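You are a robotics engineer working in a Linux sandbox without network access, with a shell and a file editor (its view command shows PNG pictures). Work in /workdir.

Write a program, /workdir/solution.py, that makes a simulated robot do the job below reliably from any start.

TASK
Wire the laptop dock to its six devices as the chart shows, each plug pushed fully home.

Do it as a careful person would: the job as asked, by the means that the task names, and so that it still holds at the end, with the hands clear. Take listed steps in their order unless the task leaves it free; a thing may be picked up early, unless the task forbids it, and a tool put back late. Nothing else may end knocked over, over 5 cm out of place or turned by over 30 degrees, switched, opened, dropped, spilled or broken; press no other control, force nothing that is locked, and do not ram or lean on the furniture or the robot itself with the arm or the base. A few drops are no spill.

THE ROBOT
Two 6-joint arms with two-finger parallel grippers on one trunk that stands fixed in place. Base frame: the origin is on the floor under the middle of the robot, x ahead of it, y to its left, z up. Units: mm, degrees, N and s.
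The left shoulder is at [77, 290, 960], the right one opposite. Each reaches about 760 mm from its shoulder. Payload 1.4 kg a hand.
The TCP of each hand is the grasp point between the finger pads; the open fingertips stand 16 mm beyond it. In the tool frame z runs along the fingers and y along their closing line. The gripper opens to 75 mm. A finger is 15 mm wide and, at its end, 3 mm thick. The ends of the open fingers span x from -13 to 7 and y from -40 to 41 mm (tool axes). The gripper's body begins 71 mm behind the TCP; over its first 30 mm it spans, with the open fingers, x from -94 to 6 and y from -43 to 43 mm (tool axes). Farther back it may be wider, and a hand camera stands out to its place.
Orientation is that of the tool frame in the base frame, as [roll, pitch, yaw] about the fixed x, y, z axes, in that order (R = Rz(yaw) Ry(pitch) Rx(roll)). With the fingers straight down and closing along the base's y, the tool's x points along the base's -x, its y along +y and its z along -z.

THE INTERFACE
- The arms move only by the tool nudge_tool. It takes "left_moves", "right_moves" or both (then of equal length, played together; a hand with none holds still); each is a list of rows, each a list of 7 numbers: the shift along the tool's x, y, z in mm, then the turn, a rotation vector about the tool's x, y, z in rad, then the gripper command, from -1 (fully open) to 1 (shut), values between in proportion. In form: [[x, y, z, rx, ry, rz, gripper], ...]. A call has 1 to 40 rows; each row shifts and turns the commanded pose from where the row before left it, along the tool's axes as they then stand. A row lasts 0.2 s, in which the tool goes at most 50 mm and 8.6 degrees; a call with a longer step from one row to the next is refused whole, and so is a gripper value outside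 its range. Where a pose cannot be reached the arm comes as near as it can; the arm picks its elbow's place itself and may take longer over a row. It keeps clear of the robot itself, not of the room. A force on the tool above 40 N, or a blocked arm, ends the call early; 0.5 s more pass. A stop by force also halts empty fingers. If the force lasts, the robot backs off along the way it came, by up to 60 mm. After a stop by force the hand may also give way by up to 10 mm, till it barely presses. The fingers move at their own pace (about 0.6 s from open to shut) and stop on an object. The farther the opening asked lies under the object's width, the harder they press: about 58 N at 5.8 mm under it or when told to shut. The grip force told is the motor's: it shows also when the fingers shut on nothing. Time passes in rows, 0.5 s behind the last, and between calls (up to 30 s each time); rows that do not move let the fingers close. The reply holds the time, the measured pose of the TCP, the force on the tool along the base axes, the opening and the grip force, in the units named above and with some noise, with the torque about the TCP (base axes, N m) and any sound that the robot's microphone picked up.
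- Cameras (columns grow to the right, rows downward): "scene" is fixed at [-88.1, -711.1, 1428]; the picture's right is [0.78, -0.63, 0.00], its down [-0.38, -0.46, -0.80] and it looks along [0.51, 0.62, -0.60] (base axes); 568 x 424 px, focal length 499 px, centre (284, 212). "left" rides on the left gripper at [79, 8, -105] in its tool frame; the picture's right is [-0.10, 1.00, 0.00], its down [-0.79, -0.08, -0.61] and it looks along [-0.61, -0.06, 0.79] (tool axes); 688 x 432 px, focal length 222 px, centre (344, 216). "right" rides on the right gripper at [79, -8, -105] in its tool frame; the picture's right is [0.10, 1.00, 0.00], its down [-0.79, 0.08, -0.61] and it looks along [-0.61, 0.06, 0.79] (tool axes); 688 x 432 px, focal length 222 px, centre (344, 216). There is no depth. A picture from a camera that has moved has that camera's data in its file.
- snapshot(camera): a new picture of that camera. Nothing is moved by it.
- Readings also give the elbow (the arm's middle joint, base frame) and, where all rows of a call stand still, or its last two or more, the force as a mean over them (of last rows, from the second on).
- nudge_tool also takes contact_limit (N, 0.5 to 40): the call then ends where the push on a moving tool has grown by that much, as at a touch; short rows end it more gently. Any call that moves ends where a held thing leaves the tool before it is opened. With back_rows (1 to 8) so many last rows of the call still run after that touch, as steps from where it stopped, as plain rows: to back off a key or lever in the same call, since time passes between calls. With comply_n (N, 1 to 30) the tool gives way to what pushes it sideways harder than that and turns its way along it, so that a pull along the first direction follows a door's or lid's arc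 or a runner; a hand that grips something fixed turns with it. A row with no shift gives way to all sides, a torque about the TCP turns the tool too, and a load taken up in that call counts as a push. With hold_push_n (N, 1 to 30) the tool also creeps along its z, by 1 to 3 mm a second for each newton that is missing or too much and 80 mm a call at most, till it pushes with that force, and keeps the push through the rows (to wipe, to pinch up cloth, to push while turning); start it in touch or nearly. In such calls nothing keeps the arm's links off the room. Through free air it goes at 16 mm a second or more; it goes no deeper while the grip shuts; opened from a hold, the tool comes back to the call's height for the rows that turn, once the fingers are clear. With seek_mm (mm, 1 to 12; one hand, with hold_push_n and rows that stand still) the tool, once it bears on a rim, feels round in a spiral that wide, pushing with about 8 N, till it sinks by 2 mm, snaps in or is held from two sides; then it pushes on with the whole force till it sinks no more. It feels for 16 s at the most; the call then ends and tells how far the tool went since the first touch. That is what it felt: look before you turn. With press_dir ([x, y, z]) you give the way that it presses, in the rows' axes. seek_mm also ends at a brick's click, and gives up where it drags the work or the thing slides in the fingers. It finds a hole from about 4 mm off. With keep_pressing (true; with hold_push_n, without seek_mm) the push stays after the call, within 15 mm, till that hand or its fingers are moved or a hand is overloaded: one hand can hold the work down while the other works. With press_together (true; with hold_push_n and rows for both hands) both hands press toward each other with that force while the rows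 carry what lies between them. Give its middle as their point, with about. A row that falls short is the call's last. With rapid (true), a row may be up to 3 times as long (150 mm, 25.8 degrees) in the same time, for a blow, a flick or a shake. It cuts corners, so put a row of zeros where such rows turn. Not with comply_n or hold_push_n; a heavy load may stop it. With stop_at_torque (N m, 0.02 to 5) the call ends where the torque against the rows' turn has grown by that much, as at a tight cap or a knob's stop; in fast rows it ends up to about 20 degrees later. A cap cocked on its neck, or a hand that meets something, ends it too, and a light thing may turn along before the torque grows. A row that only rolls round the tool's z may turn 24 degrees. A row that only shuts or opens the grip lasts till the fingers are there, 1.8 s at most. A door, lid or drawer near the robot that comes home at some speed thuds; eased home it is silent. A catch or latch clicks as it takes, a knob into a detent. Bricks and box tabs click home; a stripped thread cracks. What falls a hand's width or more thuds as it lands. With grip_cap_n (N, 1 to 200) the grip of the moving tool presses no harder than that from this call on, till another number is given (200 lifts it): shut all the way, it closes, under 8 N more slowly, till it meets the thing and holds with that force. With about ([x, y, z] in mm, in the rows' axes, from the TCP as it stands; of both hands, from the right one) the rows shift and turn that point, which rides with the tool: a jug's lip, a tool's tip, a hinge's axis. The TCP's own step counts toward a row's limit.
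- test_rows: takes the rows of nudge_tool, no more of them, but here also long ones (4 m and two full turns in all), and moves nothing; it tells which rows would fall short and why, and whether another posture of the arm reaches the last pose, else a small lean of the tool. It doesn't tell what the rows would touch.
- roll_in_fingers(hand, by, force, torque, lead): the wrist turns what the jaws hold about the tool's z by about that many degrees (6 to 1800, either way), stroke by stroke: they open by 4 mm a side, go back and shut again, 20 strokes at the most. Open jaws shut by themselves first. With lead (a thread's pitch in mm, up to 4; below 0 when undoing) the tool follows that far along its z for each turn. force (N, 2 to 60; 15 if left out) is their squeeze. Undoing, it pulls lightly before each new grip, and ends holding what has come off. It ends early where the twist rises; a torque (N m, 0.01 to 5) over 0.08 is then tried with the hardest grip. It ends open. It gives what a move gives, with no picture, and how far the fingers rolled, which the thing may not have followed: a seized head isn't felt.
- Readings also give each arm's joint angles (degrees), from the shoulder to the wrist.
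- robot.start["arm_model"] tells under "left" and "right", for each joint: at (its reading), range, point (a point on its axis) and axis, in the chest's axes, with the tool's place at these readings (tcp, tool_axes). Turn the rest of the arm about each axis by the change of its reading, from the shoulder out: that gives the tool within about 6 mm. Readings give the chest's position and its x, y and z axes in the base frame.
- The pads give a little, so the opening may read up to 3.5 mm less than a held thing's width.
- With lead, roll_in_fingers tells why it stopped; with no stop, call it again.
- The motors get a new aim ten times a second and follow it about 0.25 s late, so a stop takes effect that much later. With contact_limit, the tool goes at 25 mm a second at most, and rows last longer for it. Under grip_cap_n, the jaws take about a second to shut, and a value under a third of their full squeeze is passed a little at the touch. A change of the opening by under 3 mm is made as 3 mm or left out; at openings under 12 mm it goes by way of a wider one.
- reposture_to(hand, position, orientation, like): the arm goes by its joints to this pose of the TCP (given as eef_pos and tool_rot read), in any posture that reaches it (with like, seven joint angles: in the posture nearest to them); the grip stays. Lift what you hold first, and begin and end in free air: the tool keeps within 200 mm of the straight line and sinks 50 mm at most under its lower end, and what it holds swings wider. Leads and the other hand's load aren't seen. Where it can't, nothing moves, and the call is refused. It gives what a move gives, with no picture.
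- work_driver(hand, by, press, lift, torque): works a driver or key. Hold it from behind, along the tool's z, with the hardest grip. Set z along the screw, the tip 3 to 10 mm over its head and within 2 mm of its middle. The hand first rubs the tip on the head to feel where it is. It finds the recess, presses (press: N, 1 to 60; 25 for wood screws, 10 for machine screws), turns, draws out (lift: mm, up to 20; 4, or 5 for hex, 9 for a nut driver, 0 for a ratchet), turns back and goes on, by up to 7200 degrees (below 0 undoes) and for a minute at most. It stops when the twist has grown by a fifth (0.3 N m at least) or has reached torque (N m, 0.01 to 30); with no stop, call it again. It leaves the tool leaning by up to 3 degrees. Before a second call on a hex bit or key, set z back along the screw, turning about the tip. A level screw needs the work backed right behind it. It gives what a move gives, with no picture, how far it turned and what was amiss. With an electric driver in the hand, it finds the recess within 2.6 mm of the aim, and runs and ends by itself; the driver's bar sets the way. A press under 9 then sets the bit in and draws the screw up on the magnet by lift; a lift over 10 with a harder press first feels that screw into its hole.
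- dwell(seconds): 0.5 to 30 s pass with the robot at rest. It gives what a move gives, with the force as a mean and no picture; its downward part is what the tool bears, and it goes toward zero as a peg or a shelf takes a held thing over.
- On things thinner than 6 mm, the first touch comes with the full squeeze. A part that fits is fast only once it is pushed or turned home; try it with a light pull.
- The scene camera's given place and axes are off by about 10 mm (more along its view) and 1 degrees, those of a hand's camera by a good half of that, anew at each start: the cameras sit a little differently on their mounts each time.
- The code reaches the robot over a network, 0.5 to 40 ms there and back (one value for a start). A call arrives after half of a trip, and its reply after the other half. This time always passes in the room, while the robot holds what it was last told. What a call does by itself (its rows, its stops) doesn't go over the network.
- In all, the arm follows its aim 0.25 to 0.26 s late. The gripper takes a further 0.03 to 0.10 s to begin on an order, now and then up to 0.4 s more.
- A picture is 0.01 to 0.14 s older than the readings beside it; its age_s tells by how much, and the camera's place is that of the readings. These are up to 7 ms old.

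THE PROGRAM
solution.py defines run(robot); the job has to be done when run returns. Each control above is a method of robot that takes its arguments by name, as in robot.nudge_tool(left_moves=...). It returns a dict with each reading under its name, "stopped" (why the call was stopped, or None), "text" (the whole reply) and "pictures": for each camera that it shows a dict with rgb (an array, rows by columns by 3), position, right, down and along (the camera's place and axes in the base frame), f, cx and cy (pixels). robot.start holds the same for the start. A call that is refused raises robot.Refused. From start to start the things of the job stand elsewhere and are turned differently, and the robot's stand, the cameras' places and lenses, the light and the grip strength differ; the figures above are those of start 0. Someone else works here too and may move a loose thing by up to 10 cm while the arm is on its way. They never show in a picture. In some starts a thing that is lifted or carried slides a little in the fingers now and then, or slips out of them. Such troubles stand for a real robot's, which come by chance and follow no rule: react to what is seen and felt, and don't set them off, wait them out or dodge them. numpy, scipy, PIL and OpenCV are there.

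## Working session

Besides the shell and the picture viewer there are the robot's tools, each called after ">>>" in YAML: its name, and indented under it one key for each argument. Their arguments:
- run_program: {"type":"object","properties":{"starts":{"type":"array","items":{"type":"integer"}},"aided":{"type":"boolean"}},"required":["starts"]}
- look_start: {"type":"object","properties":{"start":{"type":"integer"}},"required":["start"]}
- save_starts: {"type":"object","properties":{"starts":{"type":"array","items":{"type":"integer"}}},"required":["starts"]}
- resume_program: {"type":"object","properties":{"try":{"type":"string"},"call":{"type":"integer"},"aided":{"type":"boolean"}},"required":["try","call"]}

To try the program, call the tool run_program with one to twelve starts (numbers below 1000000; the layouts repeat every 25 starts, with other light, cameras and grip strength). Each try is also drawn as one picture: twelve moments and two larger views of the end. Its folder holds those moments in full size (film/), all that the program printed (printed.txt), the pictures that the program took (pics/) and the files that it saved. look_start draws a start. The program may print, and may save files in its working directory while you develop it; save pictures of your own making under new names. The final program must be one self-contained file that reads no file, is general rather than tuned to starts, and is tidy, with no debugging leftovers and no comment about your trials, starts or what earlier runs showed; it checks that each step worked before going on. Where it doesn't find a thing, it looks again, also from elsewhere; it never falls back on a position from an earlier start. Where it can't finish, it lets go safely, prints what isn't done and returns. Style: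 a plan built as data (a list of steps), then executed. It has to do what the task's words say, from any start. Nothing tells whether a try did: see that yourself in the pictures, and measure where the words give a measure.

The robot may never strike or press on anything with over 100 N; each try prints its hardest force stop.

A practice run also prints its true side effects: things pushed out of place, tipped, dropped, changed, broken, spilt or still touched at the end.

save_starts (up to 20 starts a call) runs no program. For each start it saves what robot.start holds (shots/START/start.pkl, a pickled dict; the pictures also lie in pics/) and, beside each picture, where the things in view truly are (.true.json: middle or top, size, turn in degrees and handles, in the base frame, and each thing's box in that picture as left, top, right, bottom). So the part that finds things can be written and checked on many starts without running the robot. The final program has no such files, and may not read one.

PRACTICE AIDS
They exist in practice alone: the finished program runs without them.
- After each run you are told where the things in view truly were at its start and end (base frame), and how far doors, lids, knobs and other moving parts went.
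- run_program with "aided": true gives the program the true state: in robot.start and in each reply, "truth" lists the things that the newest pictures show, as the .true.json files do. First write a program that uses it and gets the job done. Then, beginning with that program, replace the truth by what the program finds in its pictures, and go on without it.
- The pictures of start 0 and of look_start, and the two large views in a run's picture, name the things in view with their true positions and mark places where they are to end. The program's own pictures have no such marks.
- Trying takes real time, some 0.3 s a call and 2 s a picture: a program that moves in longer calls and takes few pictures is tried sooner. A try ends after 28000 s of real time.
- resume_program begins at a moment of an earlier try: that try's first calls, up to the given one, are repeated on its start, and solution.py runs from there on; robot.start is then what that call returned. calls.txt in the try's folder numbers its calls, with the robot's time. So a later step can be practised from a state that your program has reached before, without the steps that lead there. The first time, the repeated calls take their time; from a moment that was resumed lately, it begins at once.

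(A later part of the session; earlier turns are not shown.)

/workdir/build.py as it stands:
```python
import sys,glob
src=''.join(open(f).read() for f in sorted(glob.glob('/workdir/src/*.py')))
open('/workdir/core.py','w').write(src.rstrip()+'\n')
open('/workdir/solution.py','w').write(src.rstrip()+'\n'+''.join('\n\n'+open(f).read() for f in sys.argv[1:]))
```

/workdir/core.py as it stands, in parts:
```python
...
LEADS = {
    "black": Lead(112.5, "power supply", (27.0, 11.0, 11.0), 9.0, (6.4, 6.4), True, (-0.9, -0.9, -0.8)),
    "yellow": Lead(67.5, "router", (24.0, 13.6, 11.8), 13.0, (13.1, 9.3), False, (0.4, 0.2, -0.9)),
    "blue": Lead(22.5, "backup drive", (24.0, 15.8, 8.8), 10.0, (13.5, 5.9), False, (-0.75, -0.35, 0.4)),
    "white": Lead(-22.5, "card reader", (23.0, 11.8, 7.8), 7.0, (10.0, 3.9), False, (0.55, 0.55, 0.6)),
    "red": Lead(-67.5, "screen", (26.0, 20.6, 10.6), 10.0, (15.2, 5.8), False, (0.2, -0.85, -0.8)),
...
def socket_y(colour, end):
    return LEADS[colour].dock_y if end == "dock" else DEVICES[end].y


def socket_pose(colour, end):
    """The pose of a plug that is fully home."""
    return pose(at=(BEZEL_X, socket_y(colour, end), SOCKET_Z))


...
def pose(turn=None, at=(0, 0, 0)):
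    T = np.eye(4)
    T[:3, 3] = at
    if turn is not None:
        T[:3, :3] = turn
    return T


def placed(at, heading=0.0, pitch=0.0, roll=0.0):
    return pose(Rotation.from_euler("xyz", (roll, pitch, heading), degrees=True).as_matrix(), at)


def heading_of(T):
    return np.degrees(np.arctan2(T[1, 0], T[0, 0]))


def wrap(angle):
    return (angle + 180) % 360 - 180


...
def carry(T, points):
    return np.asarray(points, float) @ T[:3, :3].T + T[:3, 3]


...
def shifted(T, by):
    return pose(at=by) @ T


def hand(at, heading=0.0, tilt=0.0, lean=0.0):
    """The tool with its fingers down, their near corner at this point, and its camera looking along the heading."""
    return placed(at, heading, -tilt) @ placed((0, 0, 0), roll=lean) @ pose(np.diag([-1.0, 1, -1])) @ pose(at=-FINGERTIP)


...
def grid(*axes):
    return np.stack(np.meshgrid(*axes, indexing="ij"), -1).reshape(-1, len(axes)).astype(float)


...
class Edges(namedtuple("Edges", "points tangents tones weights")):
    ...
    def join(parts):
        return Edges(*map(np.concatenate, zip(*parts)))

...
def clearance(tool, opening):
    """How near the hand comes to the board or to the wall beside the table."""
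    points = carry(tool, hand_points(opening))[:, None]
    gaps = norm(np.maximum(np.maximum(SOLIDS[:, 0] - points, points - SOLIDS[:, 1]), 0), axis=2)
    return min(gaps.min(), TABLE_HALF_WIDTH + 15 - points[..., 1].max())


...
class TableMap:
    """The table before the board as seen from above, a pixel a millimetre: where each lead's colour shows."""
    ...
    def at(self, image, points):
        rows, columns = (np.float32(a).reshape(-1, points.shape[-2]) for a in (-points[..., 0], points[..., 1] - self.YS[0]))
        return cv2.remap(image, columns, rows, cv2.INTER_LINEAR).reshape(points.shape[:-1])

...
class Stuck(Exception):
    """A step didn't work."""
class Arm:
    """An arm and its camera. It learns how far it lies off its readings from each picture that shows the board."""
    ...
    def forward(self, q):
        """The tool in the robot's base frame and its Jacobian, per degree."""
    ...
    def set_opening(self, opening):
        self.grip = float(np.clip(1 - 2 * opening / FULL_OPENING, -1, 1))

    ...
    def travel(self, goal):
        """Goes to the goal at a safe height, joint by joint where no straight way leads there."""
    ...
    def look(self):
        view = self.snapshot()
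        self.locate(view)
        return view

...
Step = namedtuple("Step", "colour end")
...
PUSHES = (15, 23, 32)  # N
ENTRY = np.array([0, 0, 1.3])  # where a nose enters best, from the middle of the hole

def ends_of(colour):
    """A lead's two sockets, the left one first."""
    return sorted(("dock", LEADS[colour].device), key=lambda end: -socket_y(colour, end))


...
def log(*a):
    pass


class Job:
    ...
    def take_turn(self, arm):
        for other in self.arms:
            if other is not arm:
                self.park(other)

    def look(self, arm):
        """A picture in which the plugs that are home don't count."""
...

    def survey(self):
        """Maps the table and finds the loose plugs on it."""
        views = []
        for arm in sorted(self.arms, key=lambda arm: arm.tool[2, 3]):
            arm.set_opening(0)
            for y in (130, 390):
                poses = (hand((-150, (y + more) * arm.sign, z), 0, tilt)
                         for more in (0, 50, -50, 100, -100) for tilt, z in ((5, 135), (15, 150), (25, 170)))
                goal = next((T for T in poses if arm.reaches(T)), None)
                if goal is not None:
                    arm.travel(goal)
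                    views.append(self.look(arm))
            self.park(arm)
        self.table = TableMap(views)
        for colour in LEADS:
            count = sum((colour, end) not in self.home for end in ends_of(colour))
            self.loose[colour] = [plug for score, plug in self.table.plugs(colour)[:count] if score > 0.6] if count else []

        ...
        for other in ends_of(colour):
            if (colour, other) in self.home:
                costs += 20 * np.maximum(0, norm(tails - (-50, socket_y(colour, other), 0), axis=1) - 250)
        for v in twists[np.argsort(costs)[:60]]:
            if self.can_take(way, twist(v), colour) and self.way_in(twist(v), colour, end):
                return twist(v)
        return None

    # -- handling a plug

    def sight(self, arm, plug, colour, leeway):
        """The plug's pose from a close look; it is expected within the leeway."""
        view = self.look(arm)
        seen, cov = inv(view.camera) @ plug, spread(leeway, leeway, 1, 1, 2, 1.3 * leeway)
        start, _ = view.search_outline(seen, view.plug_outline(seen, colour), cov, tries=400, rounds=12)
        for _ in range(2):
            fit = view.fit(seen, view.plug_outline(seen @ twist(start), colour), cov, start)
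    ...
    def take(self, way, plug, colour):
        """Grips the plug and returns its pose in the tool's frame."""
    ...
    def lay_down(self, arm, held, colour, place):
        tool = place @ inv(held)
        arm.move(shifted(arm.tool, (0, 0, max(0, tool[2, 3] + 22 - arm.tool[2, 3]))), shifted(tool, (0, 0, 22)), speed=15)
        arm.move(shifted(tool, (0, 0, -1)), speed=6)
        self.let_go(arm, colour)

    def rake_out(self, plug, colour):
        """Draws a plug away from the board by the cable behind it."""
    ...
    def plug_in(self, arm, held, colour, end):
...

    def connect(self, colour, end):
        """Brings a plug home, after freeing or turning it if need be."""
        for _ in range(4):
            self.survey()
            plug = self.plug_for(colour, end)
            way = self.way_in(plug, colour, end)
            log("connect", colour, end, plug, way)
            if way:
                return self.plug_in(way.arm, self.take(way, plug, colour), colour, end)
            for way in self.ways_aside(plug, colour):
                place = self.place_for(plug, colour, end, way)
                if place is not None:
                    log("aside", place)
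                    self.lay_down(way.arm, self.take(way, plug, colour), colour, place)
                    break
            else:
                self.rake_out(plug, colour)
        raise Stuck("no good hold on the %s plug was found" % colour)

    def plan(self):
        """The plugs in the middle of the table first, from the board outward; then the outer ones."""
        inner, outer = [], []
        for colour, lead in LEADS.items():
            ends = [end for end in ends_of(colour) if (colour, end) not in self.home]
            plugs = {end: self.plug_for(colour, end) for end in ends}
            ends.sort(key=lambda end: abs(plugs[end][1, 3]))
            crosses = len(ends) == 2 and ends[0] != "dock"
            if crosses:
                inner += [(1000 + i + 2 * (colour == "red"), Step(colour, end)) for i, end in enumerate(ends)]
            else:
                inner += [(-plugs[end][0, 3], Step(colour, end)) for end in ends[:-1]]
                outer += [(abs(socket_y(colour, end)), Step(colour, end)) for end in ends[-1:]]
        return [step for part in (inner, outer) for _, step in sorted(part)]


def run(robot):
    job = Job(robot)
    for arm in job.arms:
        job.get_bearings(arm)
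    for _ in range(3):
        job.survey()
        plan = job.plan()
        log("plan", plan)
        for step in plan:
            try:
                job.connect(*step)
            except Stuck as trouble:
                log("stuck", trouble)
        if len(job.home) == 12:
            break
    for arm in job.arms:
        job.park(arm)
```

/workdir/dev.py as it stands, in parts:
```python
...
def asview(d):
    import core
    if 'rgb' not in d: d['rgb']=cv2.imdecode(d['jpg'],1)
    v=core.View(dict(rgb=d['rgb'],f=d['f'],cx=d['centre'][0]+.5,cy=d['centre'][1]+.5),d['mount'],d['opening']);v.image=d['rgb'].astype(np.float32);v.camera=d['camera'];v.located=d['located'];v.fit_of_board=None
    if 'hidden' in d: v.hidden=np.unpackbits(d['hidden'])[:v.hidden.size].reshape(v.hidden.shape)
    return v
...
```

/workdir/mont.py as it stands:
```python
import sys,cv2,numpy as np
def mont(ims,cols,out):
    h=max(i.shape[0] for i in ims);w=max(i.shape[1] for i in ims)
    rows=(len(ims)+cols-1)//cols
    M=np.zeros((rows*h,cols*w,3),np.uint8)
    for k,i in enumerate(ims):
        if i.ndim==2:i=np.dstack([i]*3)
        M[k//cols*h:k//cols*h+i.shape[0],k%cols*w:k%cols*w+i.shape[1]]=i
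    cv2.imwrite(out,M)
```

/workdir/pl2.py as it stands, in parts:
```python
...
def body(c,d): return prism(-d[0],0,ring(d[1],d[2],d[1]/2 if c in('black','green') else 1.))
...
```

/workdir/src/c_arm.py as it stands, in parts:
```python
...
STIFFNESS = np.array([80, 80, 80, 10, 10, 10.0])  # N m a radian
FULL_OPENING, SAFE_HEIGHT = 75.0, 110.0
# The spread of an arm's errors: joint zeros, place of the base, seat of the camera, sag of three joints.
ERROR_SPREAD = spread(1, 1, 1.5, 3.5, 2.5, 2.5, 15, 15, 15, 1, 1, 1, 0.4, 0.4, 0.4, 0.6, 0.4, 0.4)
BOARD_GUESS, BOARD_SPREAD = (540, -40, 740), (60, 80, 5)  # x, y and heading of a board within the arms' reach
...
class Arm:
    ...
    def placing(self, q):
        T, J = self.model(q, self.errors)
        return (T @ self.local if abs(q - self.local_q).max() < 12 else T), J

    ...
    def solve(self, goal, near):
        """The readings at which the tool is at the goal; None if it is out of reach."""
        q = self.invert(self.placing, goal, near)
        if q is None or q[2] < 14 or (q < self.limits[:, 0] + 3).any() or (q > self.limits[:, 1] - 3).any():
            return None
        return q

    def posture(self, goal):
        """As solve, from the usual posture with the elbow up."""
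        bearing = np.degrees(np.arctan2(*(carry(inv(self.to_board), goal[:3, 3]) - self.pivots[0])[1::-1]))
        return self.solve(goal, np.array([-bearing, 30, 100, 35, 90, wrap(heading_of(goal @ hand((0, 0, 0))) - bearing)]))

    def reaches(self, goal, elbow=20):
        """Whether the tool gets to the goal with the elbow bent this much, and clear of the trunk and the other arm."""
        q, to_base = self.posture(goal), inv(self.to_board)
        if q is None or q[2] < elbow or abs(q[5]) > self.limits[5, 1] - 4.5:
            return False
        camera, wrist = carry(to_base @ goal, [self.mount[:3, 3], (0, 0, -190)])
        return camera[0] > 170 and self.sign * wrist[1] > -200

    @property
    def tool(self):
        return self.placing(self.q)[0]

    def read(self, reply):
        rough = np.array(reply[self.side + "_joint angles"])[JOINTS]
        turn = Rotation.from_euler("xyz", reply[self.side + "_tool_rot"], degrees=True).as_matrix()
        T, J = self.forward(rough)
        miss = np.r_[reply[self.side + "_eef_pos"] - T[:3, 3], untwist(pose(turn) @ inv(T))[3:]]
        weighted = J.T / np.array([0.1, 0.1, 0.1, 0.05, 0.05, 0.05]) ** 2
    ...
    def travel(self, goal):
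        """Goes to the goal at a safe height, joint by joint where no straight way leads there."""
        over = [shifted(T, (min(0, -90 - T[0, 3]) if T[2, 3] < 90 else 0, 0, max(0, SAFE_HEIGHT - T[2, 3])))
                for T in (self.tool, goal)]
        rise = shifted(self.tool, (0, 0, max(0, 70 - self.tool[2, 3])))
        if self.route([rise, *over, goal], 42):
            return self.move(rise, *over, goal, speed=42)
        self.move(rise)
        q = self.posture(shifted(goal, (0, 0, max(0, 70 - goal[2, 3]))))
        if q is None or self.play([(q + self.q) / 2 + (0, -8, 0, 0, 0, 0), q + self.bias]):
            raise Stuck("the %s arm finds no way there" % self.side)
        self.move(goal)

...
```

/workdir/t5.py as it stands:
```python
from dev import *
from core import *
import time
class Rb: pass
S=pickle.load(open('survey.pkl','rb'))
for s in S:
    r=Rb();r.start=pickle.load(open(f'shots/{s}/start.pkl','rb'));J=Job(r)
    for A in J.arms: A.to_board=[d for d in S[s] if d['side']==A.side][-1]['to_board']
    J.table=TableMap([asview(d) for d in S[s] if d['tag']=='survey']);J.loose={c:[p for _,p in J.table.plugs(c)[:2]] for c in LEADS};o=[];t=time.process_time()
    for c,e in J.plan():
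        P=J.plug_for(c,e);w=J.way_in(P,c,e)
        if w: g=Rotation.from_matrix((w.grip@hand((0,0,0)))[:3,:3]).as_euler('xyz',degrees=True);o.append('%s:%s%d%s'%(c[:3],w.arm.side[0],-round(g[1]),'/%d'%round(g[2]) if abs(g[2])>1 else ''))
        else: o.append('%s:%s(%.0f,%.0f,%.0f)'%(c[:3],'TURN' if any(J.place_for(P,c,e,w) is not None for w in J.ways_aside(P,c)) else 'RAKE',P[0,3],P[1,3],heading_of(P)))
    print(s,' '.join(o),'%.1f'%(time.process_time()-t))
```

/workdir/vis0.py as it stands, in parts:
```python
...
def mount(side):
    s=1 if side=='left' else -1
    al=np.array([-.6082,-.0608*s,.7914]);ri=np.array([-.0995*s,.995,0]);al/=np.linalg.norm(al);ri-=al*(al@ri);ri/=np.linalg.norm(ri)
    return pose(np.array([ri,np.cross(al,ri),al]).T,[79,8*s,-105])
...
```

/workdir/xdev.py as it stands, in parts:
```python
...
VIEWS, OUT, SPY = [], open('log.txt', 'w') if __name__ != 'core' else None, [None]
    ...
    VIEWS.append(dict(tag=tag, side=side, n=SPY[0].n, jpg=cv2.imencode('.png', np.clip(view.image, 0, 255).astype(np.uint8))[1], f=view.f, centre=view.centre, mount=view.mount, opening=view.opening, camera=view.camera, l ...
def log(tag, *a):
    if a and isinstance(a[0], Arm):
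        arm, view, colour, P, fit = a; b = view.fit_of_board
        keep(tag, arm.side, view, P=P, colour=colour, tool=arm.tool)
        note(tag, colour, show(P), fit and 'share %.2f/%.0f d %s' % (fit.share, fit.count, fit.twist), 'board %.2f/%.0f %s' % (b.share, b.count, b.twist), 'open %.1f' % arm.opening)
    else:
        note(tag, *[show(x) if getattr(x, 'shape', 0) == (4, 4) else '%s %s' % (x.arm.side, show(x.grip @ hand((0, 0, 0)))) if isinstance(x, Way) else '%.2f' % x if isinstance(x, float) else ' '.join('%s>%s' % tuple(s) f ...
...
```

View /workdir/start0/pics/000_scene.png

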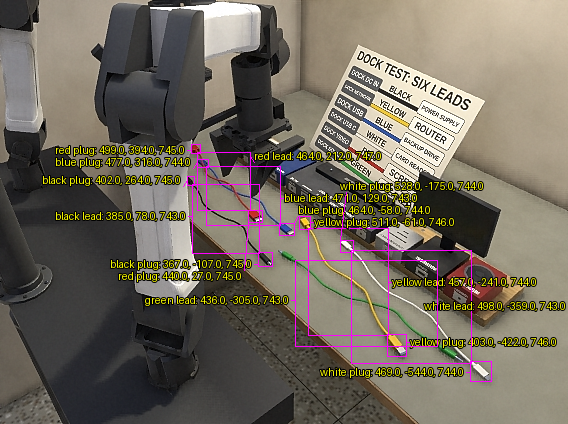

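```bash
cd /workdir; cat dev.py; ls shots/0 shots/0/pics; python3 -c "
import json
d=json.load(open('shots/0/pics/000_scene.true.json'))
print(json.dumps(d)[:2500])"; time python3 t5.py
```

```text
import pickle, numpy as np, cv2, glob, json
from mont import mont
from scipy.spatial.transform import Rotation as Rot
np.set_printoptions(precision=2, suppress=True, linewidth=200)
def zoom(i,k): return cv2.resize(np.ascontiguousarray(i),None,fx=k,fy=k,interpolation=cv2.INTER_CUBIC)
def loadlog(n):
    return pickle.load(open(glob.glob(f'/workdir/runs/{n:03d}_*/log.pkl')[0],'rb'))
def plot(series,W=600,H=300,title='',eq=False):
    I=np.full((H,W,3),255,np.uint8);xs=np.concatenate([np.asarray(s[0],float) for s in series]);ys=np.concatenate([np.asarray(s[1],float) for s in series])
    x0,x1,y0,y1=xs.min(),xs.max()+1e-9,ys.min(),ys.max()+1e-9
    f=lambda x,y:(int(40+(x-x0)/(x1-x0)*(W-50)),int(H-20-(y-y0)/(y1-y0)*(H-40)))
    for t in np.linspace(0,1,5):
        y=y0+t*(y1-y0);cv2.line(I,f(x0,y),f(x1,y),(230,)*3);cv2.putText(I,'%.2f'%y,(0,f(x0,y)[1]),0,.35,(0,0,0));x=x0+t*(x1-x0);cv2.putText(I,'%.2f'%x,(f(x,y0)[0]-15,H-4),0,.35,(0,0,0))
    if y0<0<y1: cv2.line(I,f(x0,0),f(x1,0),(150,)*3)
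    cols=[(200,0,0),(0,0,220),(0,150,0),(0,150,200),(150,0,150),(0,0,0)]
    for k,s in enumerate(series):
        P=[f(a,b) for a,b in zip(s[0],s[1])]
        for p in P: cv2.circle(I,p,2,cols[k%6],-1)
        if len(s)<3: cv2.polylines(I,[np.array(P)],False,cols[k%6])
    cv2.putText(I,title,(50,14),0,.5,(0,0,0));return I

def asview(d):
    import core
    if 'rgb' not in d: d['rgb']=cv2.imdecode(d['jpg'],1)
    v=core.View(dict(rgb=d['rgb'],f=d['f'],cx=d['centre'][0]+.5,cy=d['centre'][1]+.5),d['mount'],d['opening']);v.image=d['rgb'].astype(np.float32);v.camera=d['camera'];v.located=d['located'];v.fit_of_board=None
    if 'hidden' in d: v.hidden=np.unpackbits(d['hidden'])[:v.hidden.size].reshape(v.hidden.shape)
    return v
def crop(v,centre3,items=(),R=45,k=4):
    import core
    Ti=np.linalg.inv(v.camera);u=np.rint(v.pixels(core.carry(Ti,centre3))).astype(int)
    I=cv2.copyMakeBorder(np.clip(v.image[...,::-1]*1.3,0,255).astype(np.uint8),400,400,400,400,0)
    I=zoom(I[400+u[1]-R:400+u[1]+R,400+u[0]-R:400+u[0]+R],k)
    for X,c in items:
        for p in (v.pixels(core.carry(Ti,X))-(u-R)+.5)*k-.5:
            if 0<=p[0]<I.shape[1]-1 and 0<=p[1]<I.shape[0]-1: I[int(p[1]+.5),int(p[0]+.5)]=c
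    return I[::-1,::-1].copy()
def tile(ims,n):
    ims=list(ims)
    while len(ims)%n: ims.append(np.zeros_like(ims[0]))
    return np.vstack([np.hstack(ims[i:i+n]) for i in range(0,len(ims),n)])
def label(I,t): cv2.putText(I,str(t),(3,13),0,.45,(0,255,255));return I
def runlog(n,s): return pickle.load(open(f'/workdir/runs/{n:03d}_start{s}/log.pkl','rb'))
def whole(v,items=(),k=1):
    import core
    I=zoom(np.clip(v.image[...,::-1]*1.2,0,255).astype(np.uint8),k)
    for X,c in items:
        X=core.carry(np.linalg.inv(v.camera),X);X=X[X[:,2]>20]
        for u in (v.pixels(X)+.5)*k-.5:
            if 0<=u[0]<I.shape[1]-1 and 0<=u[1]<I.shape[0]-1: I[int(u[1]+.5),int(u[0]+.5)]=c
    return I[::-1,::-1].copy()
COL=dict(black=(0,0,0),yellow=(0,200,230),blue=(255,60,0),white=(255,255,255),red=(0,0,255),green=(0,170,0))
def mapimg(M,plugs=(),k=.8):
    import core
    I=np.full(M.shows['red'].shape+(3,),140.)
    for c,F in M.shows.items(): I=I*(1-F[...,None])+F[...,None]*COL[c]
    I=np.ascontiguousarray(I[:,::-1]).astype(np.uint8)
    for c,P,t in plugs:
        L,W,H=core.LEADS[c].body;X=core.carry(P,[(0,W/2,0),(-L,W/2,0),(-L,-W/2,0),(0,-W/2,0),(12,0,0)]);u=np.c_[M.YS[-1]-X[:,1],-X[:,0]]
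        cv2.polylines(I,[np.rint(u*4).astype(np.int32)],True,(255,0,255),1,cv2.LINE_AA,2);cv2.putText(I,t,(int(u[1,0]),int(u[1,1]+24)),0,.45,COL[c])
    return cv2.resize(I,None,fx=k,fy=k,interpolation=cv2.INTER_AREA)
shots/0:
pics
start.pkl

shots/0/pics:
000_left.json
000_left.png
000_left.true.json
000_right.json
000_right.png
000_right.true.json
000_scene.json
000_scene.png
000_scene.true.json
{"time_s": 0.0, "things": [{"name": "black lead", "centre": [385.0, 78.0, 743.0], "corners": [[370.0, -82.0, 745.0], [400.0, 239.0, 745.0], [400.0, 239.0, 745.0], [370.0, -82.0, 745.0]], "top_z": 745.0, "box": [192, 184, 259, 253]}, {"name": "black plug", "centre": [402.0, 264.0, 745.0], "size": [11.0, 11.0, 36.0], "yaw": -5.0, "tilt": 90, "foot_top_z": [740.0, 751.0], "box": [187, 176, 194, 185]}, {"name": "black plug", "centre": [367.0, -107.0, 745.0], "size": [11.0, 11.0, 36.0], "yaw": 175.0, "tilt": 90, "foot_top_z": [740.0, 751.0], "box": [258, 252, 272, 266]}, {"name": "yellow lead", "centre": [457.0, -241.0, 744.0], "corners": [[410.0, -398.0, 746.0], [504.0, -85.0, 746.0], [504.0, -85.0, 746.0], [410.0, -398.0, 746.0]], "top_z": 746.0, "box": [308, 228, 388, 335]}, {"name": "yellow plug", "centre": [511.0, -61.0, 746.0], "size": [14.0, 12.0, 37.0], "yaw": -17.0, "tilt": 90, "foot_top_z": [740.0, 752.0], "box": [299, 216, 310, 229]}, {"name": "yellow plug", "centre": [403.0, -422.0, 746.0], "size": [14.0, 12.0, 37.0], "yaw": 164.0, "tilt": 90, "foot_top_z": [740.0, 752.0], "box": [387, 334, 406, 356]}, {"name": "blue lead", "centre": [471.0, 129.0, 743.0], "corners": [[465.0, -34.0, 744.0], [465.0, -34.0, 744.0], [476.0, 292.0, 744.0], [476.0, 292.0, 744.0]], "top_z": 744.0, "box": [206, 166, 280, 225]}, {"name": "blue plug", "centre": [477.0, 316.0, 744.0], "size": [16.0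, 9.0, 34.0], "yaw": -2.0, "tilt": 90, "foot_top_z": [740.0, 749.0], "box": [197, 159, 208, 167]}, {"name": "blue plug", "centre": [464.0, -58.0, 744.0], "size": [16.0, 9.0, 34.0], "yaw": 178.0, "tilt": 90, "foot_top_z": [740.0, 749.0], "box": [279, 223, 294, 235]}, {"name": "white lead", "centre": [498.0, -359.0, 743.0], "corners": [[472.0, -522.0, 744.0], [525.0, -196.0, 744.0], [525.0, -196.0, 744.0], [472.0, -522.0, 744.0]], "top_z": 744.0, "box": [351, 250, 471, 363]}, {"name": "white plug", "centre": [528.0, -175.0, 744.0], "size": [12.0, 8.0, 30.0], "yaw": -9.0, "tilt": 90, "foot_top_z": [740.0, 748.0], "box": [340, 240, 353, 252]}, {"name": "white plug", "centre": [469.0, -544.0, 744.0], "size": [12.0, 8.0, 30.0], "yaw": 171.0, "tilt": 90, "foot_top_z": [740.0, 748.0], "box": [470, 361, 491, 381]}, {"name": "red lead", "centre": [464.0, 212.0, 747.0], "corners": [[444.0, 51.0, 745.0], [495.0, 369.0, 745.0], [495.0, 369.0, 745.0], [444.0, 51.0, 745.0]], "top_z": 752.0, "box": [197, 152, 250, 210]}, {"name": "red plug", "centre": [499.0, 394.0, 745.0], "size": [21.0, 11.0, 36.
1 bla:RAKE(-8,164,-66) blu:l30 whi:r30 gre:r30/-6 yel:RAKE(-125,-96,92) yel:r30 red:TURN(-197,21,-98) red:TURN(-156,408,80) blu:l30 whi:r30 gre:r30/6 bla:l30 6.5
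2 blu:l30 whi:r30 gre:r30 bla:l30 yel:RAKE(-113,-49,88) yel:r30/6 red:TURN(-122,8,-86) red:RAKE(-143,396,94) blu:l30 whi:r30/6 gre:r30/6 bla:l30 32.5
3 blu:RAKE(-19,-24,-84) gre:r30 whi:r30 bla:l30 yel:RAKE(-111,-70,92) yel:r30 red:r21/12 red:TURN(-151,423,90) blu:l21/-6 whi:r30/6 gre:r30/12 bla:l30 2.6
4 blu:l30 whi:r30/-6 bla:l30 gre:r30/-6 yel:RAKE(-141,-68,98) yel:r30 red:TURN(-189,29,-94) red:RAKE(-158,415,86) blu:RAKE(-16,395,84) whi:r30 gre:r30 bla:l30 22.4
5 whi:r30 blu:l30 bla:l30 gre:r30 yel:r30 yel:r30/6 red:RAKE(-121,-41,-106) red:RAKE(-19,336,74) blu:l30 whi:r30/12 gre:r30 bla:l30 0.8
6 blu:l30 whi:r30 bla:l30 gre:r30 yel:RAKE(-13,51,90) yel:r30/12 red:TURN(-175,5,-112) red:TURN(-39,370,68) blu:l30 whi:r30 gre:r30/12 bla:l30 1.6
7 whi:RAKE(-5,88,88) blu:l30 bla:l30 gre:r30 yel:RAKE(-77,-70,102) yel:r30/12 red:TURN(-130,24,-90) red:RAKE(-112,410,86) blu:l21/-6 whi:RAKE(-18,-304,-88) gre:r30/12 bla:l30 24.6
8 whi:r30 gre:r30 blu:l30 bla:l30 yel:RAKE(-131,-60,96) yel:r30 red:TURN(-154,12,-90) red:l30 blu:l30 whi:r30 gre:r30/6 bla:l30 0.8
10 blu:l30 whi:r30/-6 bla:l30 gre:r30/-12 yel:RAKE(-52,-109,80) yel:RAKE(-27,-478,-88) red:TURN(-107,15,-88) red:l30 blu:l21 whi:r30 gre:r30 bla:l30 32.6
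17 blu:r21/6 whi:r30 bla:l30 gre:RAKE(-108,-150,110) yel:RAKE(-142,-99,102) yel:r30 red:TURN(-115,66,-96) red:RAKE(-100,454,88) blu:l30 whi:r30 gre:r30 bla:l21 19.9
21 blu:l30 whi:TURN(-139,-93,122) bla:l30 gre:r30/-6 yel:l21/-12 yel:r30/6 red:TURN(-101,24,-98) red:l30/-6 blu:l30 whi:r30 gre:r30 bla:l30 1.5
24 whi:RAKE(-8,-45,80) blu:r30 gre:r30 bla:l30 yel:RAKE(-101,-40,92) yel:r30 red:r21/6 red:RAKE(-115,473,98) blu:l21/-6 whi:r30/6 gre:r30/6 bla:l21 21.8
real	3m2.615s
user	3m5.807s
sys	0m0.528s
```

```bash
cd /workdir; python3 -c "
import pickle,numpy as np
np.set_printoptions(precision=3,suppress=True,linewidth=200)
from core import *
class Rb: pass
r=Rb();r.start=pickle.load(open('shots/0/start.pkl','rb'))
for side in ('left','right'):
    A=Arm(r,side)
    print(A.rest,A.limits.T);print(A.pivots);print(A.axes);print(A.rest_tool)
A=Arm(r,'left')
for q in ([0,0,0,0,0,0],[0,0,0,0,90,0],[0,0,90,0,90,0],[0,30,90,0,90,0],[0,0,90,90,90,0],[0,0,90,90,60,0],[0,0,90,90,90,30]):
    print(q);print(A.forward(np.array(q,float))[0][:3])
"
```

```text
[28.98 12.44 82.01 85.33 89.44 28.72] [[-148.  -88.    2.  -88.    2. -118.]
 [ 173.  118.  175.   88.  178.  118.]]
[[  60.12   299.876  919.   ]
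 [  77.616  290.169  959.9  ]
 [ 127.305  262.549 1217.7  ]
 [ 345.057  141.962 1258.5  ]
 [ 379.849  122.648 1184.7  ]
 [ 345.257  141.462 1149.2  ]]
[[ 0.     0.    -1.   ]
 [ 0.485  0.875  0.   ]
 [ 0.485  0.875  0.   ]
 [ 0.485  0.875  0.   ]
 [ 0.875 -0.485  0.004]
 [ 0.001  0.01   1.   ]]
[[  -1.       0.005   -0.001  301.056]
 [   0.005    1.      -0.01   140.28 ]
 [   0.001   -0.01    -1.    1018.3  ]
 [   0.       0.       0.       1.   ]]
[28.7  11.53 89.45 79.94 89.62 28.4 ] [[-148.  -88.    2.  -88.    2. -118.]
 [ 173.  118.  175.   88.  178.  118.]]
[[  59.88  -300.124  919.   ]
 [  77.384 -290.531  959.9  ]
 [ 123.694 -265.15  1218.6  ]
 [ 344.742 -144.238 1230.8  ]
 [ 378.35  -125.951 1156.2  ]
 [ 343.142 -144.937 1121.5  ]]
[[ 0.     0.     1.   ]
 [-0.48   0.877  0.   ]
 [-0.48   0.877  0.   ]
 [-0.48   0.877  0.   ]
 [-0.877 -0.48   0.016]
 [-0.017 -0.002 -1.   ]]
[[  -1.      -0.005   -0.017  296.842]
 [  -0.005    1.      -0.002 -145.419]
 [   0.017   -0.002   -1.     991.3  ]
 [   0.       0.       0.       1.   ]]
[0, 0, 0, 0, 0, 0]
[[   1.       0.      -0.      64.085]
 [  -0.      -0.      -1.     133.54 ]
 [  -0.       1.      -0.    1542.835]]
[0, 0, 0, 0, 90, 0]
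[[   1.       0.       0.      64.142]
 [  -0.       1.      -0.     299.855]
 [  -0.       0.       1.    1709.158]]
[0, 0, 90, 0, 90, 0]
[[  -0.       0.       1.     565.373]
 [  -0.       1.      -0.     299.703]
 [  -1.      -0.      -0.    1239.861]]
[0, 30, 90, 0, 90, 0]
[[ -0.5     0.      0.866 640.343]
 [  0.      1.     -0.    299.681]
 [ -0.866  -0.     -0.5   959.731]]
[0, 0, 90, 90, 90, 0]
[[  -1.       0.      -0.     281.081]
 [   0.       1.      -0.     299.79 ]
 [   0.      -0.      -1.    1043.615]]
[0, 0, 90, 90, 60, 0]
[[  -1.       0.      -0.     281.057]
 [   0.       0.866   -0.5    216.63 ]
 [   0.      -0.5     -0.866 1065.9  ]]
[0, 0, 90, 90, 90, 30]
[[  -0.866   -0.5     -0.     286.989]
 [  -0.5      0.866   -0.     277.784]
 [   0.       0.      -1.    1043.615]]
```

```bash
cd /workdir; python3 - <<'E'
import re
s=open('src/c_arm.py').read()
a=s.index("    def posture(self, goal):"); b=s.index("    @property\n    def tool")
s=s[:a]+'''    def posture(self, goals):
        """The rough readings for one goal or many, with the elbow up; beyond its reach the arm is straight."""
        T = inv(self.to_board) @ goals
        wrist = T[..., :3, 3] - HAND * T[..., :3, 2] - self.pivots[0] - self.errors[6:9]
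        bearing = np.arctan2(wrist[..., 1], wrist[..., 0])
        cos, sin = np.cos(bearing)[..., None], np.sin(bearing)[..., None]
        outward, across = cos * T[..., 0, :3] + sin * T[..., 1, :3], cos * T[..., 1, :3] - sin * T[..., 0, :3]
        pitch = np.arctan2(outward[..., 2], T[..., 2, 2]) % (2 * np.pi)
        out = norm(wrist[..., :2], axis=-1) - SHOULDER[0] - WRIST * np.sin(pitch)
        up = wrist[..., 2] - SHOULDER[1] - WRIST * np.cos(pitch)
        elbow = np.arccos(np.clip((out ** 2 + up ** 2 - UPPER_ARM ** 2 - FOREARM ** 2) / (2 * UPPER_ARM * FOREARM), -1, 1))
        shoulder = np.arctan2(out, up) - np.arctan2(FOREARM * np.sin(elbow), UPPER_ARM + FOREARM * np.cos(elbow))
        angles = [-self.sign * bearing, shoulder, elbow, pitch - shoulder - elbow, self.sign * np.arcsin(across[..., 2]),
                  self.sign * np.arctan2(-across[..., 0], across[..., 1])]
        return np.degrees(np.stack(angles, -1)) + (0, 0, ELBOW_KINK, -ELBOW_KINK, 90, 0) - self.errors[:6]

    def reaches(self, goals, elbow=25):
        """Whether the tool gets to each goal with the elbow bent this much, and clear of the trunk and the other arm."""
        q, T = self.posture(goals), inv(self.to_board) @ goals
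        camera, wrist = T @ self.mount[:, 3], T @ (0, 0, -HAND, 1)
        return (((q > self.limits[:, 0] + 5) & (q < self.limits[:, 1] - 5)).all(-1) & (q[..., 2] > elbow)
                & (camera[..., 0] > 170) & (self.sign * wrist[..., 1] > -200))

'''+s[b:]
s=s.replace("FULL_OPENING, SAFE_HEIGHT = 75.0, 110.0\n","FULL_OPENING, SAFE_HEIGHT = 75.0, 110.0\nSHOULDER, UPPER_ARM, FOREARM, ELBOW_KINK, WRIST, HAND = (20.0, 40.9), 264.0, 252.2, 13.8, 73.9, 166.4\n")
s=s.replace('''        q = self.posture(shifted(goal, (0, 0, max(0, 70 - goal[2, 3]))))
''','''        above = shifted(goal, (0, 0, max(0, 70 - goal[2, 3])))
        q = self.solve(above, self.posture(above))
''')
open('src/c_arm.py','w').write(s)
E
python3 build.py; python3 -c "
import pickle,numpy as np
np.set_printoptions(precision=2,suppress=True,linewidth=200)
from core import *
class Rb: pass
r=Rb();r.start=pickle.load(open('shots/3/start.pkl','rb'))
for side in ('left','right'):
    A=Arm(r,side)
    for q in ([20,30,100,35,80,40],[-30,50,40,60,110,-90],[50,10,120,10,70,100]):
        q=np.array(q,float);print(A.posture(A.placing(q)[0])-q, A.reaches(A.placing(q)[0]))
"
```

```text
[ 4.4  -5.97 10.35 -5.07  1.16  4.27] True
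[-4.73 -1.97  0.79 -0.2  -2.43 -4.32] True
[ 6.93 -1.96 -1.34  1.63  4.52  5.48] True
[ 4.35 -5.98 10.35 -5.07  1.16  4.27] True
[-4.77 -1.97  0.78 -0.2  -2.43 -4.32] True
[ 6.88 -1.97 -1.33  1.63  4.52  5.48] True
```

```bash
cd /workdir; python3 - <<'E'
s=open('src/c_arm.py').read()
s=s.replace("SHOULDER, UPPER_ARM, FOREARM, ELBOW_KINK, WRIST, HAND = (20.0, 40.9), 264.0, 252.2, 13.8, 73.9, 166.4\n","SHOULDER, UPPER_ARM, FOREARM, ELBOW_KINK, WRIST_LINK = (20.0, 40.9), 264.0, 252.2, 13.8, 73.9\nWRIST = np.array([-44.0, 0, -166.4, 1])  # in the tool's frame\n")
s=s.replace("wrist = T[..., :3, 3] - HAND * T[..., :3, 2] - self.pivots[0] - self.errors[6:9]","wrist = (T @ WRIST)[..., :3] - self.pivots[0] - self.errors[6:9]")
s=s.replace("WRIST * np.","WRIST_LINK * np.").replace("T @ (0, 0, -HAND, 1)","T @ WRIST")
open('src/c_arm.py','w').write(s)
E
python3 build.py; python3 -c "
import pickle,numpy as np
np.set_printoptions(precision=2,suppress=True,linewidth=200)
from core import *
class Rb: pass
r=Rb();r.start=pickle.load(open('shots/3/start.pkl','rb'))
for side in ('left','right'):
    A=Arm(r,side)
    for q in ([20,30,100,35,80,40],[-30,50,40,60,110,-90],[50,10,120,10,70,100]):
        q=np.array(q,float);print(A.posture(A.placing(q)[0])-q, A.reaches(A.placing(q)[0]))
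"; sed -n 1,200p runs/010_start1/printed.txt | tail -5; ls runs | tail -20
```

```text
[ 0.02  0.02  0.03 -0.04  0.   -0.01] True
[ 0.03  0.02  0.01 -0.02  0.    0.  ] True
[ 0.02  0.02  0.04 -0.05 -0.   -0.01] True
[-0.03  0.01  0.03 -0.04 -0.   -0.01] True
[-0.01  0.02  0.   -0.02  0.    0.  ] True
[-0.03  0.01  0.04 -0.05 -0.01 -0.01] True
    def base(A, y): A.move(A.to_board @ hand((335, y * A.sign, 930)), speed=45)
                    ~~~~~~^^^^^^^^^^^^^^^^^^^^^^^^^^^^^^^^^^^^^^^^^^^^^^^^^^^^^
  File "solution.py", line 511, in move
    raise Stuck("out of the %s arm's reach" % self.side)
<run_path>.Stuck: out of the right arm's reach
003_start0
004_start0
005_start0
006_start0
007_start0
008_start0
009_start0
010_start1
010_start10
010_start17
010_start2
010_start21
010_start24
010_start3
010_start4
010_start5
010_start6
010_start7
010_start8
```

```bash
cd /workdir; python3 - <<'E'
s=open('src/d_job.py').read()
a=s.index("    def survey(self):"); b=s.index("    # -- handling a plug")
s=s[:a]+'''    def look_down(self, arm, y):
        """A list with a picture of the table about here, or empty if the arm doesn't get there."""
        poses = (hand((-150, y + more * arm.sign, z), 0, tilt)
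                 for more in (0, 50, -50, 100, -100) for tilt, z in ((5, 135), (15, 150), (25, 170)))
        goal = next((T for T in poses if arm.reaches(T)), None)
        if goal is None:
            return []
        self.take_turn(arm)
        arm.set_opening(0)
        arm.travel(goal)
        return [self.look(arm)]

    def survey(self):
        """Maps the whole table and finds the loose plugs, each for the socket on its side of the lead."""
        arms = sorted(self.arms, key=lambda arm: arm.tool[2, 3])
        self.table = TableMap([view for arm in arms for y in (130, 390) for view in self.look_down(arm, y * arm.sign)])
        self.loose = {}
        for colour in LEADS:
            ends = [end for end in ends_of(colour) if (colour, end) not in self.home]
            plugs = [plug for score, plug in self.table.plugs(colour)[:len(ends)] if score > 0.6] if ends else []
            if len(plugs) == len(ends):
                self.loose.update(zip([(colour, end) for end in ends], sorted(plugs, key=lambda plug: -plug[1, 3])))

    def arms_for(self, y):
        return sorted(self.arms, key=lambda arm: -arm.sign * carry(inv(arm.to_board), (0, y, 0))[1])

    def find(self, colour, end):
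        """Looks for a loose plug where it should lie, and else all over the table."""
        if (colour, end) in self.loose:
            y = self.loose[colour, end][1, 3]
            for other in ends_of(colour):
                if (colour, other) in self.home:
                    y = socket_y(colour, other) + np.clip(y - socket_y(colour, other), -CABLE, CABLE)
            views = self.look_down(self.arms_for(y)[0], y)
            if views:
                self.table = TableMap(views)
                near = [plug for score, plug in self.table.plugs(colour) if score > 0.9 and abs(plug[1, 3] - y) < 110]
                if len(near) == 1:
                    self.loose[colour, end] = near[0]
                    return near[0]
        self.survey()
        if (colour, end) not in self.loose:
            raise Stuck("a %s plug isn't in sight" % colour)
        return self.loose[colour, end]

    # -- choosing a hold

    def can_take(self, way, plug, colour):
        tool = plug @ way.grip
        return (way.arm.reaches(tool) and way.arm.reaches(shifted(tool, (0, 0, 55)))
                and clearance(tool, LEADS[colour].body[1] + 8) > 2.5)

    def ways_in(self, colour, end):
        """The holds in which an arm can push the plug home, the best first."""
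        length, _, height = LEADS[colour].body
        socket, ways = socket_pose(colour, end), []
        for askew in (0, 6, -6, 12, -12):
            for tilt, back in ((30, -2), (21, 2)):
                grip = hand((-length - back, 0, -height / 2), 0, tilt)
                turned = placed((4 - length, 0, 0), askew) @ pose(at=(length - 4, 0, 0)) @ grip
                ways += [Way(arm, turned) for arm in self.arms_for(socket[1, 3]) if arm.reaches(socket @ grip, elbow=32)]
        return ways

    def detour(self, plug, colour, end):
        """A hold on the plug and a free place to lay it, from where it is better taken to its socket."""
        length, width, height = LEADS[colour].body
        trials = grid(np.arange(-190, -55, 10), plug[1, 3] + np.arange(-240, 241, 12), np.arange(-120, 121, 15))
        places = np.array([placed((x, y, height / 2), heading) for x, y, heading in trials])
        others = np.max([shows for c, shows in self.table.shows.items() if c != colour], axis=0)
        footprint = grid(np.arange(-length - 16, 14, 3), np.arange(-width / 2 - 9, width / 2 + 10, 3), [0], [1])
        tail = (-length - 40, 0, 0, 1)
        tails = places @ tail
        costs = (3000 * self.table.at(others, footprint @ places.transpose(0, 2, 1)).mean(1)
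                 + abs(wrap(trials[:, 2] - heading_of(plug))) + 0.5 * norm(tails - plug @ tail, axis=1)
                 + 20 * np.maximum(0, -195 - tails[:, 0]) + 20 * np.maximum(0, tails[:, 0] + 50))
        for other in ends_of(colour):
            if (colour, other) in self.home:
                costs += 20 * np.maximum(0, norm(tails - (-60, socket_y(colour, other), 0, 1), axis=1) - 220)
        good = np.any([np.all([way.arm.reaches(places @ placed((0, 0, 0), more) @ way.grip, elbow=40) for more in (-18, 18)], 0)
                       for way in self.ways_in(colour, end)[:2]], 0)
        costs += np.where(good, 0, 1000 + 5 * abs(trials[:, 2]) + 2 * abs(trials[:, 1] - socket_y(colour, end)))
        grips = [hand((-length / 2 - 6.5 * np.cos(np.radians(h)), 0, -height / 2), h, 5) for h in (0, 180)]
        grips.append(hand((2 - length, 0, -height / 2), 0, 30))
        options = []
        for way in (Way(arm, grip) for grip in grips for arm in self.arms):
            if self.can_take(way, plug, colour):
                tools = places @ way.grip
                rated = np.where(way.arm.reaches(tools, elbow=32) & way.arm.reaches(shifted(tools, (0, 0, 55))), costs, 1e6)
                options.append((rated.min(), way, places[rated.argmin()]))
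        cost, way, place = min(options, key=lambda option: option[0], default=(1e6, None, None))
        return (way, place) if cost < 1e6 else None

'''+s[b:]
a=s.index("    def connect(self, colour, end):"); b=s.index("def run(robot):")
s=s[:a]+'''    def connect(self, colour, end):
        """Brings a plug home, after freeing or turning it if need be."""
        for _ in range(4):
            plug = self.find(colour, end)
            way = next((way for way in self.ways_in(colour, end) if self.can_take(way, plug, colour)), None)
            log("connect", colour, end, plug, way)
            if way:
                return self.plug_in(way.arm, self.take(way, plug, colour), colour, end)
            detour = self.detour(plug, colour, end)
            if detour:
                way, place = detour
                log("aside", way, place)
                self.lay_down(way.arm, self.take(way, plug, colour), colour, place)
                self.loose[colour, end] = place
            else:
                self.rake_out(plug, colour)
        raise Stuck("no good hold on the %s plug was found" % colour)

    def plan(self):
        """The plugs in the middle of the table first, from the board outward; then the outer ones."""
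        inner, outer = [], []
        for colour in LEADS:
            ends = [end for end in ends_of(colour) if (colour, end) in self.loose]
            ends.sort(key=lambda end: abs(self.loose[colour, end][1, 3]))
            if len(ends) == 2 and ends[0] != "dock":
                inner += [(1000 + i + 2 * (colour == "red"), Step(colour, end)) for i, end in enumerate(ends)]
            else:
                inner += [(-self.loose[colour, end][0, 3], Step(colour, end)) for end in ends[:-1]]
                outer += [(abs(socket_y(colour, end)), Step(colour, end)) for end in ends[-1:]]
        return [step for part in (inner, outer) for _, step in sorted(part)]


'''+s[b:]
s=s.replace("ENTRY = np","CABLE = 320  # how far a loose plug lies from the socket of its other end, at most\nENTRY = np")
open('src/d_job.py','w').write(s)
E
cat > t5.py <<'E'
from dev import *
from core import *
import time
class Rb: pass
S=pickle.load(open('survey.pkl','rb'))
def wn(w):
    g=Rotation.from_matrix((w.grip@hand((0,0,0)))[:3,:3]).as_euler('xyz',degrees=True);return '%s%d%s'%(w.arm.side[0],-round(g[1]),'/%d'%round(g[2]) if abs(g[2])>1 else '')
pn=lambda P:'(%.0f,%.0f,%.0f)'%(P[0,3],P[1,3],heading_of(P))
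for s in S:
    r=Rb();r.start=pickle.load(open(f'shots/{s}/start.pkl','rb'));J=Job(r)
    for A in J.arms: A.to_board=[d for d in S[s] if d['side']==A.side][-1]['to_board']
    J.table=TableMap([asview(d) for d in S[s] if d['tag']=='survey']);o=[];t=time.process_time()
    for c in LEADS: J.loose.update(zip([(c,e) for e in ends_of(c)],sorted([p for _,p in J.table.plugs(c)[:2]],key=lambda p:-p[1,3])))
    for c,e in J.plan():
        P=J.loose[c,e];w=next((w for w in J.ways_in(c,e) if J.can_take(w,P,c)),None)
        if w: o.append('%s:%s'%(c[:3],wn(w)))
        else:
            d=J.detour(P,c,e);o.append('%s%s:%s'%(c[:3],pn(P),wn(d[0])+pn(d[1]) if d else 'RAKE'))
    print(s,np.linalg.inv(A.to_board)[:2,3].round(),' '.join(o),'%.1f'%(time.process_time()-t))
E
python3 build.py; python3 t5.py
```

```text
1 [504. -83.] bla(-8,164,-66):RAKE blu:l30 whi:r30 gre:r30 yel(-125,-96,92):r5(-120,-0,30) yel:r30 red(-197,21,-98):l5(-140,45,-45) red(-156,408,80):l5(-170,336,75) blu:l30 whi:r30 gre:r30 bla:l30 1.9
2 [540. -40.] blu:l30 whi:r30 gre:r30 bla:l30 yel(-113,-49,88):r5(-80,59,45) yel:r30 red(-122,8,-86):l5(-80,32,-45) red(-143,396,94):l5(-160,228,90) blu:l30 whi:r30 gre:r30 bla:l30 1.7
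3 [ 551. -188.] blu(-19,-24,-84):RAKE gre:r30 whi:r30 bla:l30 yel(-111,-70,92):r5(-90,170,45) yel:r30 red:r21/12 red(-151,423,90):l5(-190,375,90) blu:l21/-6 whi:r30 gre:r30 bla:l30 1.7
4 [556. -92.] blu:l30 whi:r30 bla:l30 gre:r30 yel(-141,-68,98):r5(-120,4,45) yel:r30 red(-189,29,-94):l5(-140,53,-45) red(-158,415,86):l5(-170,283,75) blu(-16,395,84):RAKE whi:r30 gre:r30 bla:l30 1.9
5 [ 456. -127.] whi:r30 blu:l30 bla:l30 gre:r30 yel:r30 yel:r30 red(-121,-41,-106):r5/180(-110,-113,-75) red(-19,336,74):RAKE blu:l30 whi:r30/12 gre:r30 bla:l30 1.5
6 [ 502. -139.] blu:l30 whi:r30 bla:l30 gre:r30 yel(-13,51,90):RAKE yel:r30/12 red(-175,5,-112):r5/180(-100,17,-45) red(-39,370,68):l5(-130,346,75) blu:l30 whi:r30 gre:r30 bla:l30 1.7
7 [501. -72.] whi(-5,88,88):RAKE blu:l30 bla:l30 gre:r30 yel(-77,-70,102):r5(-70,86,45) yel:r30 red(-130,24,-90):l5(-80,48,-45) red(-112,410,86):l5/180(-190,278,90) blu:l21/-6 whi(-18,-304,-88):RAKE gre:r30 bla:l30 2.1
8 [458. -89.] whi:r30 gre:r30 blu:l30 bla:l30 yel(-131,-60,96):r5(-80,-12,30) yel:r30 red(-154,12,-90):l5(-110,48,-45) red(-139,398,86):l5(-170,350,90) blu:l30 whi:r30 gre:r30 bla:l30 1.7
10 [554.  18.] blu:l30 whi:r30 bla:l30 gre:r30 yel(-52,-109,80):r5(-120,-37,45) yel(-27,-478,-88):r5(-190,-238,-75) red(-107,15,-88):l5(-110,-33,-45) red:l30 blu:l21 whi:r30 gre:r30 bla:l30 1.8
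17 [559. -31.] blu:r21/6 whi:r30 bla:l30 gre:r30 yel(-142,-99,102):r5(-130,-3,45) yel:r30 red(-115,66,-96):l5(-130,30,-45) red(-100,454,88):l5(-190,214,90) blu:l30 whi:r30 gre:r30 bla:l21 1.8
21 [455. -23.] blu:l30 whi:r30 bla:l30 gre:r30 yel(-56,45,80):r5(-60,21,45) yel:r30 red(-101,24,-98):l5(-70,84,-30) red:l30/-6 blu:l30 whi:r30 gre:r30 bla:l30 1.6
24 [ 506. -133.] whi(-8,-45,80):RAKE blu:r30 gre:r30 bla:l30 yel(-101,-40,92):r5(-110,56,30) yel:r30 red:r21/6 red(-115,473,98):l5(-160,353,90) blu:l21/-6 whi:r30 gre:r30 bla:l21 1.8
```

```bash
cd /workdir; python3 -c "
import json
for s in (0,2):
  d=json.load(open(f'shots/{s}/pics/000_scene.true.json'))
  for t in d['things']:
    if 'plug' not in t['name'] and 'lead' not in t['name']: print(t)
  d=json.load(open(f'shots/{s}/pics/000_left.true.json'));print([t['name'] for t in d['things']])
"; cat runs/009_start0/printed.txt | tail -3; ls runs/009_start0
```

```text
['black lead', 'black plug', 'black plug', 'yellow lead', 'yellow plug', 'yellow plug', 'blue lead', 'blue plug', 'blue plug', 'white lead', 'white plug', 'white plug', 'red lead', 'red plug', 'red plug', 'green lead']
['black lead', 'black plug', 'black plug', 'yellow lead', 'yellow plug', 'yellow plug', 'blue lead', 'blue plug', 'blue plug', 'white lead', 'white plug', 'white plug', 'red lead', 'red plug', 'red plug', 'green lead']
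[ 0.9   0.49  3.38 -0.08 -0.25  0.41] [-3.48  0.53 -2.  ]
board True 0.85/148 [0.23 0.03 0.11 0.08 0.12 0.01] [ 4.83 -0.23  5.99 -0.29 -1.22  0.37]
board True 0.86/177 [-0.27 -0.19  0.17 -0.    0.02  0.05]
calls.txt
film
film.png
log.pkl
pics
printed.txt
solution.py
trace.pkl
```

```bash
cd /workdir; python3 - <<'E'
s=open('xdev.py').read()
s=s.replace("""'open %.1f' % arm.opening)
""","""'open %.1f' % arm.opening, truth(arm, colour, P))
""")
s=s.replace("def log(tag, *a):","""def truth(arm, colour, P):
    T = getattr(SPY[0], 'truth', None)
    T = [t for t in (T.get('things') if isinstance(T, dict) else T) or [] if t['name'] == colour + ' plug']
    if not T: return ''
    B = SPY[0].__dict__.setdefault('B', arm.to_board)
    t = min(T, key=lambda t: norm(carry(B, t['centre']) - P[:3, 3]))
    return 'TRUE %s y%s t%s' % (carry(B, t['centre']), t.get('yaw', 0) + 90, t.get('tilt'))
def log(tag, *a):""")
open('xdev.py','w').write(s)
E
python3 build.py xdev.py
```

```text
(no output)
```

>>> run_program:
  starts: [2]
  aided: true

```text
start 2: the program ran to its end; ended at 1055 s after 602 calls; force stops 0; side effects: none; picture: runs/011_start2/film.png
truly, at the start (base frame, mm): black lead middle [358.0, 194.0, 743.0]; black plug middle [366.0, 381.0, 745.0], turned -3.0 degrees; black plug middle [350.0, 9.0, 745.0], turned 177.0 degrees; yellow lead middle [433.0, -270.0, 743.0]; yellow plug middle [442.0, -81.0, 746.0], turned -3.0 degrees; yellow plug middle [424.0, -459.0, 746.0], turned 177.0 degrees; blue lead middle [507.0, 218.0, 743.0]; blue plug middle [504.0, 405.0, 744.0], turned 1.0 degrees; blue plug middle [509.0, 31.0, 744.0], turned -179.0 degrees; white lead middle [483.0, -233.0, 743.0]; white plug middle [502.0, -47.0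, 744.0], turned -6.0 degrees; white plug middle [465.0, -419.0, 744.0], turned 174.0 degrees; red lead middle [423.0, 173.0, 743.0]; red plug middle [413.0, 358.0, 745.0], turned 3.0 degrees; red plug middle [433.0, -13.0, 745.0], turned -177.0 degrees; green lead middle [370.0, -236.0, 743.0]
truly, at the end (base frame, mm): black lead middle [466.0, 208.0, 760.0]; black plug middle [546.0, 325.0, 771.0], turned -89.0 degrees; black plug middle [546.0, 83.0, 771.0], turned -91.0 degrees; yellow lead middle [458.0, 147.0, 758.0]; yellow plug middle [549.0, 242.0, 771.0], turned -90.0 degrees; yellow plug middle [549.0, 38.0, 771.0], turned -91.0 degrees; blue lead middle [456.0, 92.0, 755.0]; blue plug middle [547.0, 155.0, 771.0], turned -91.0 degrees; blue plug middle [547.0, -8.0, 771.0], turned -90.0 degrees; white lead middle [462.0, -317.0, 746.0]; white plug middle [504.0, -172.0, 744.0], turned -78.0 degrees; white plug middle [529.0, -412.0, 747.0], turned -6.0 degrees; red lead middle [427.0, -204.0, 750.0]; red plug middle [486.0, -93.0, 745.0], turned -73.0 degrees; red plug middle [546.0, -300.0, 771.0], turned -91.0 degrees; green lead middle [470.0, -259.0, 754.0]
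```

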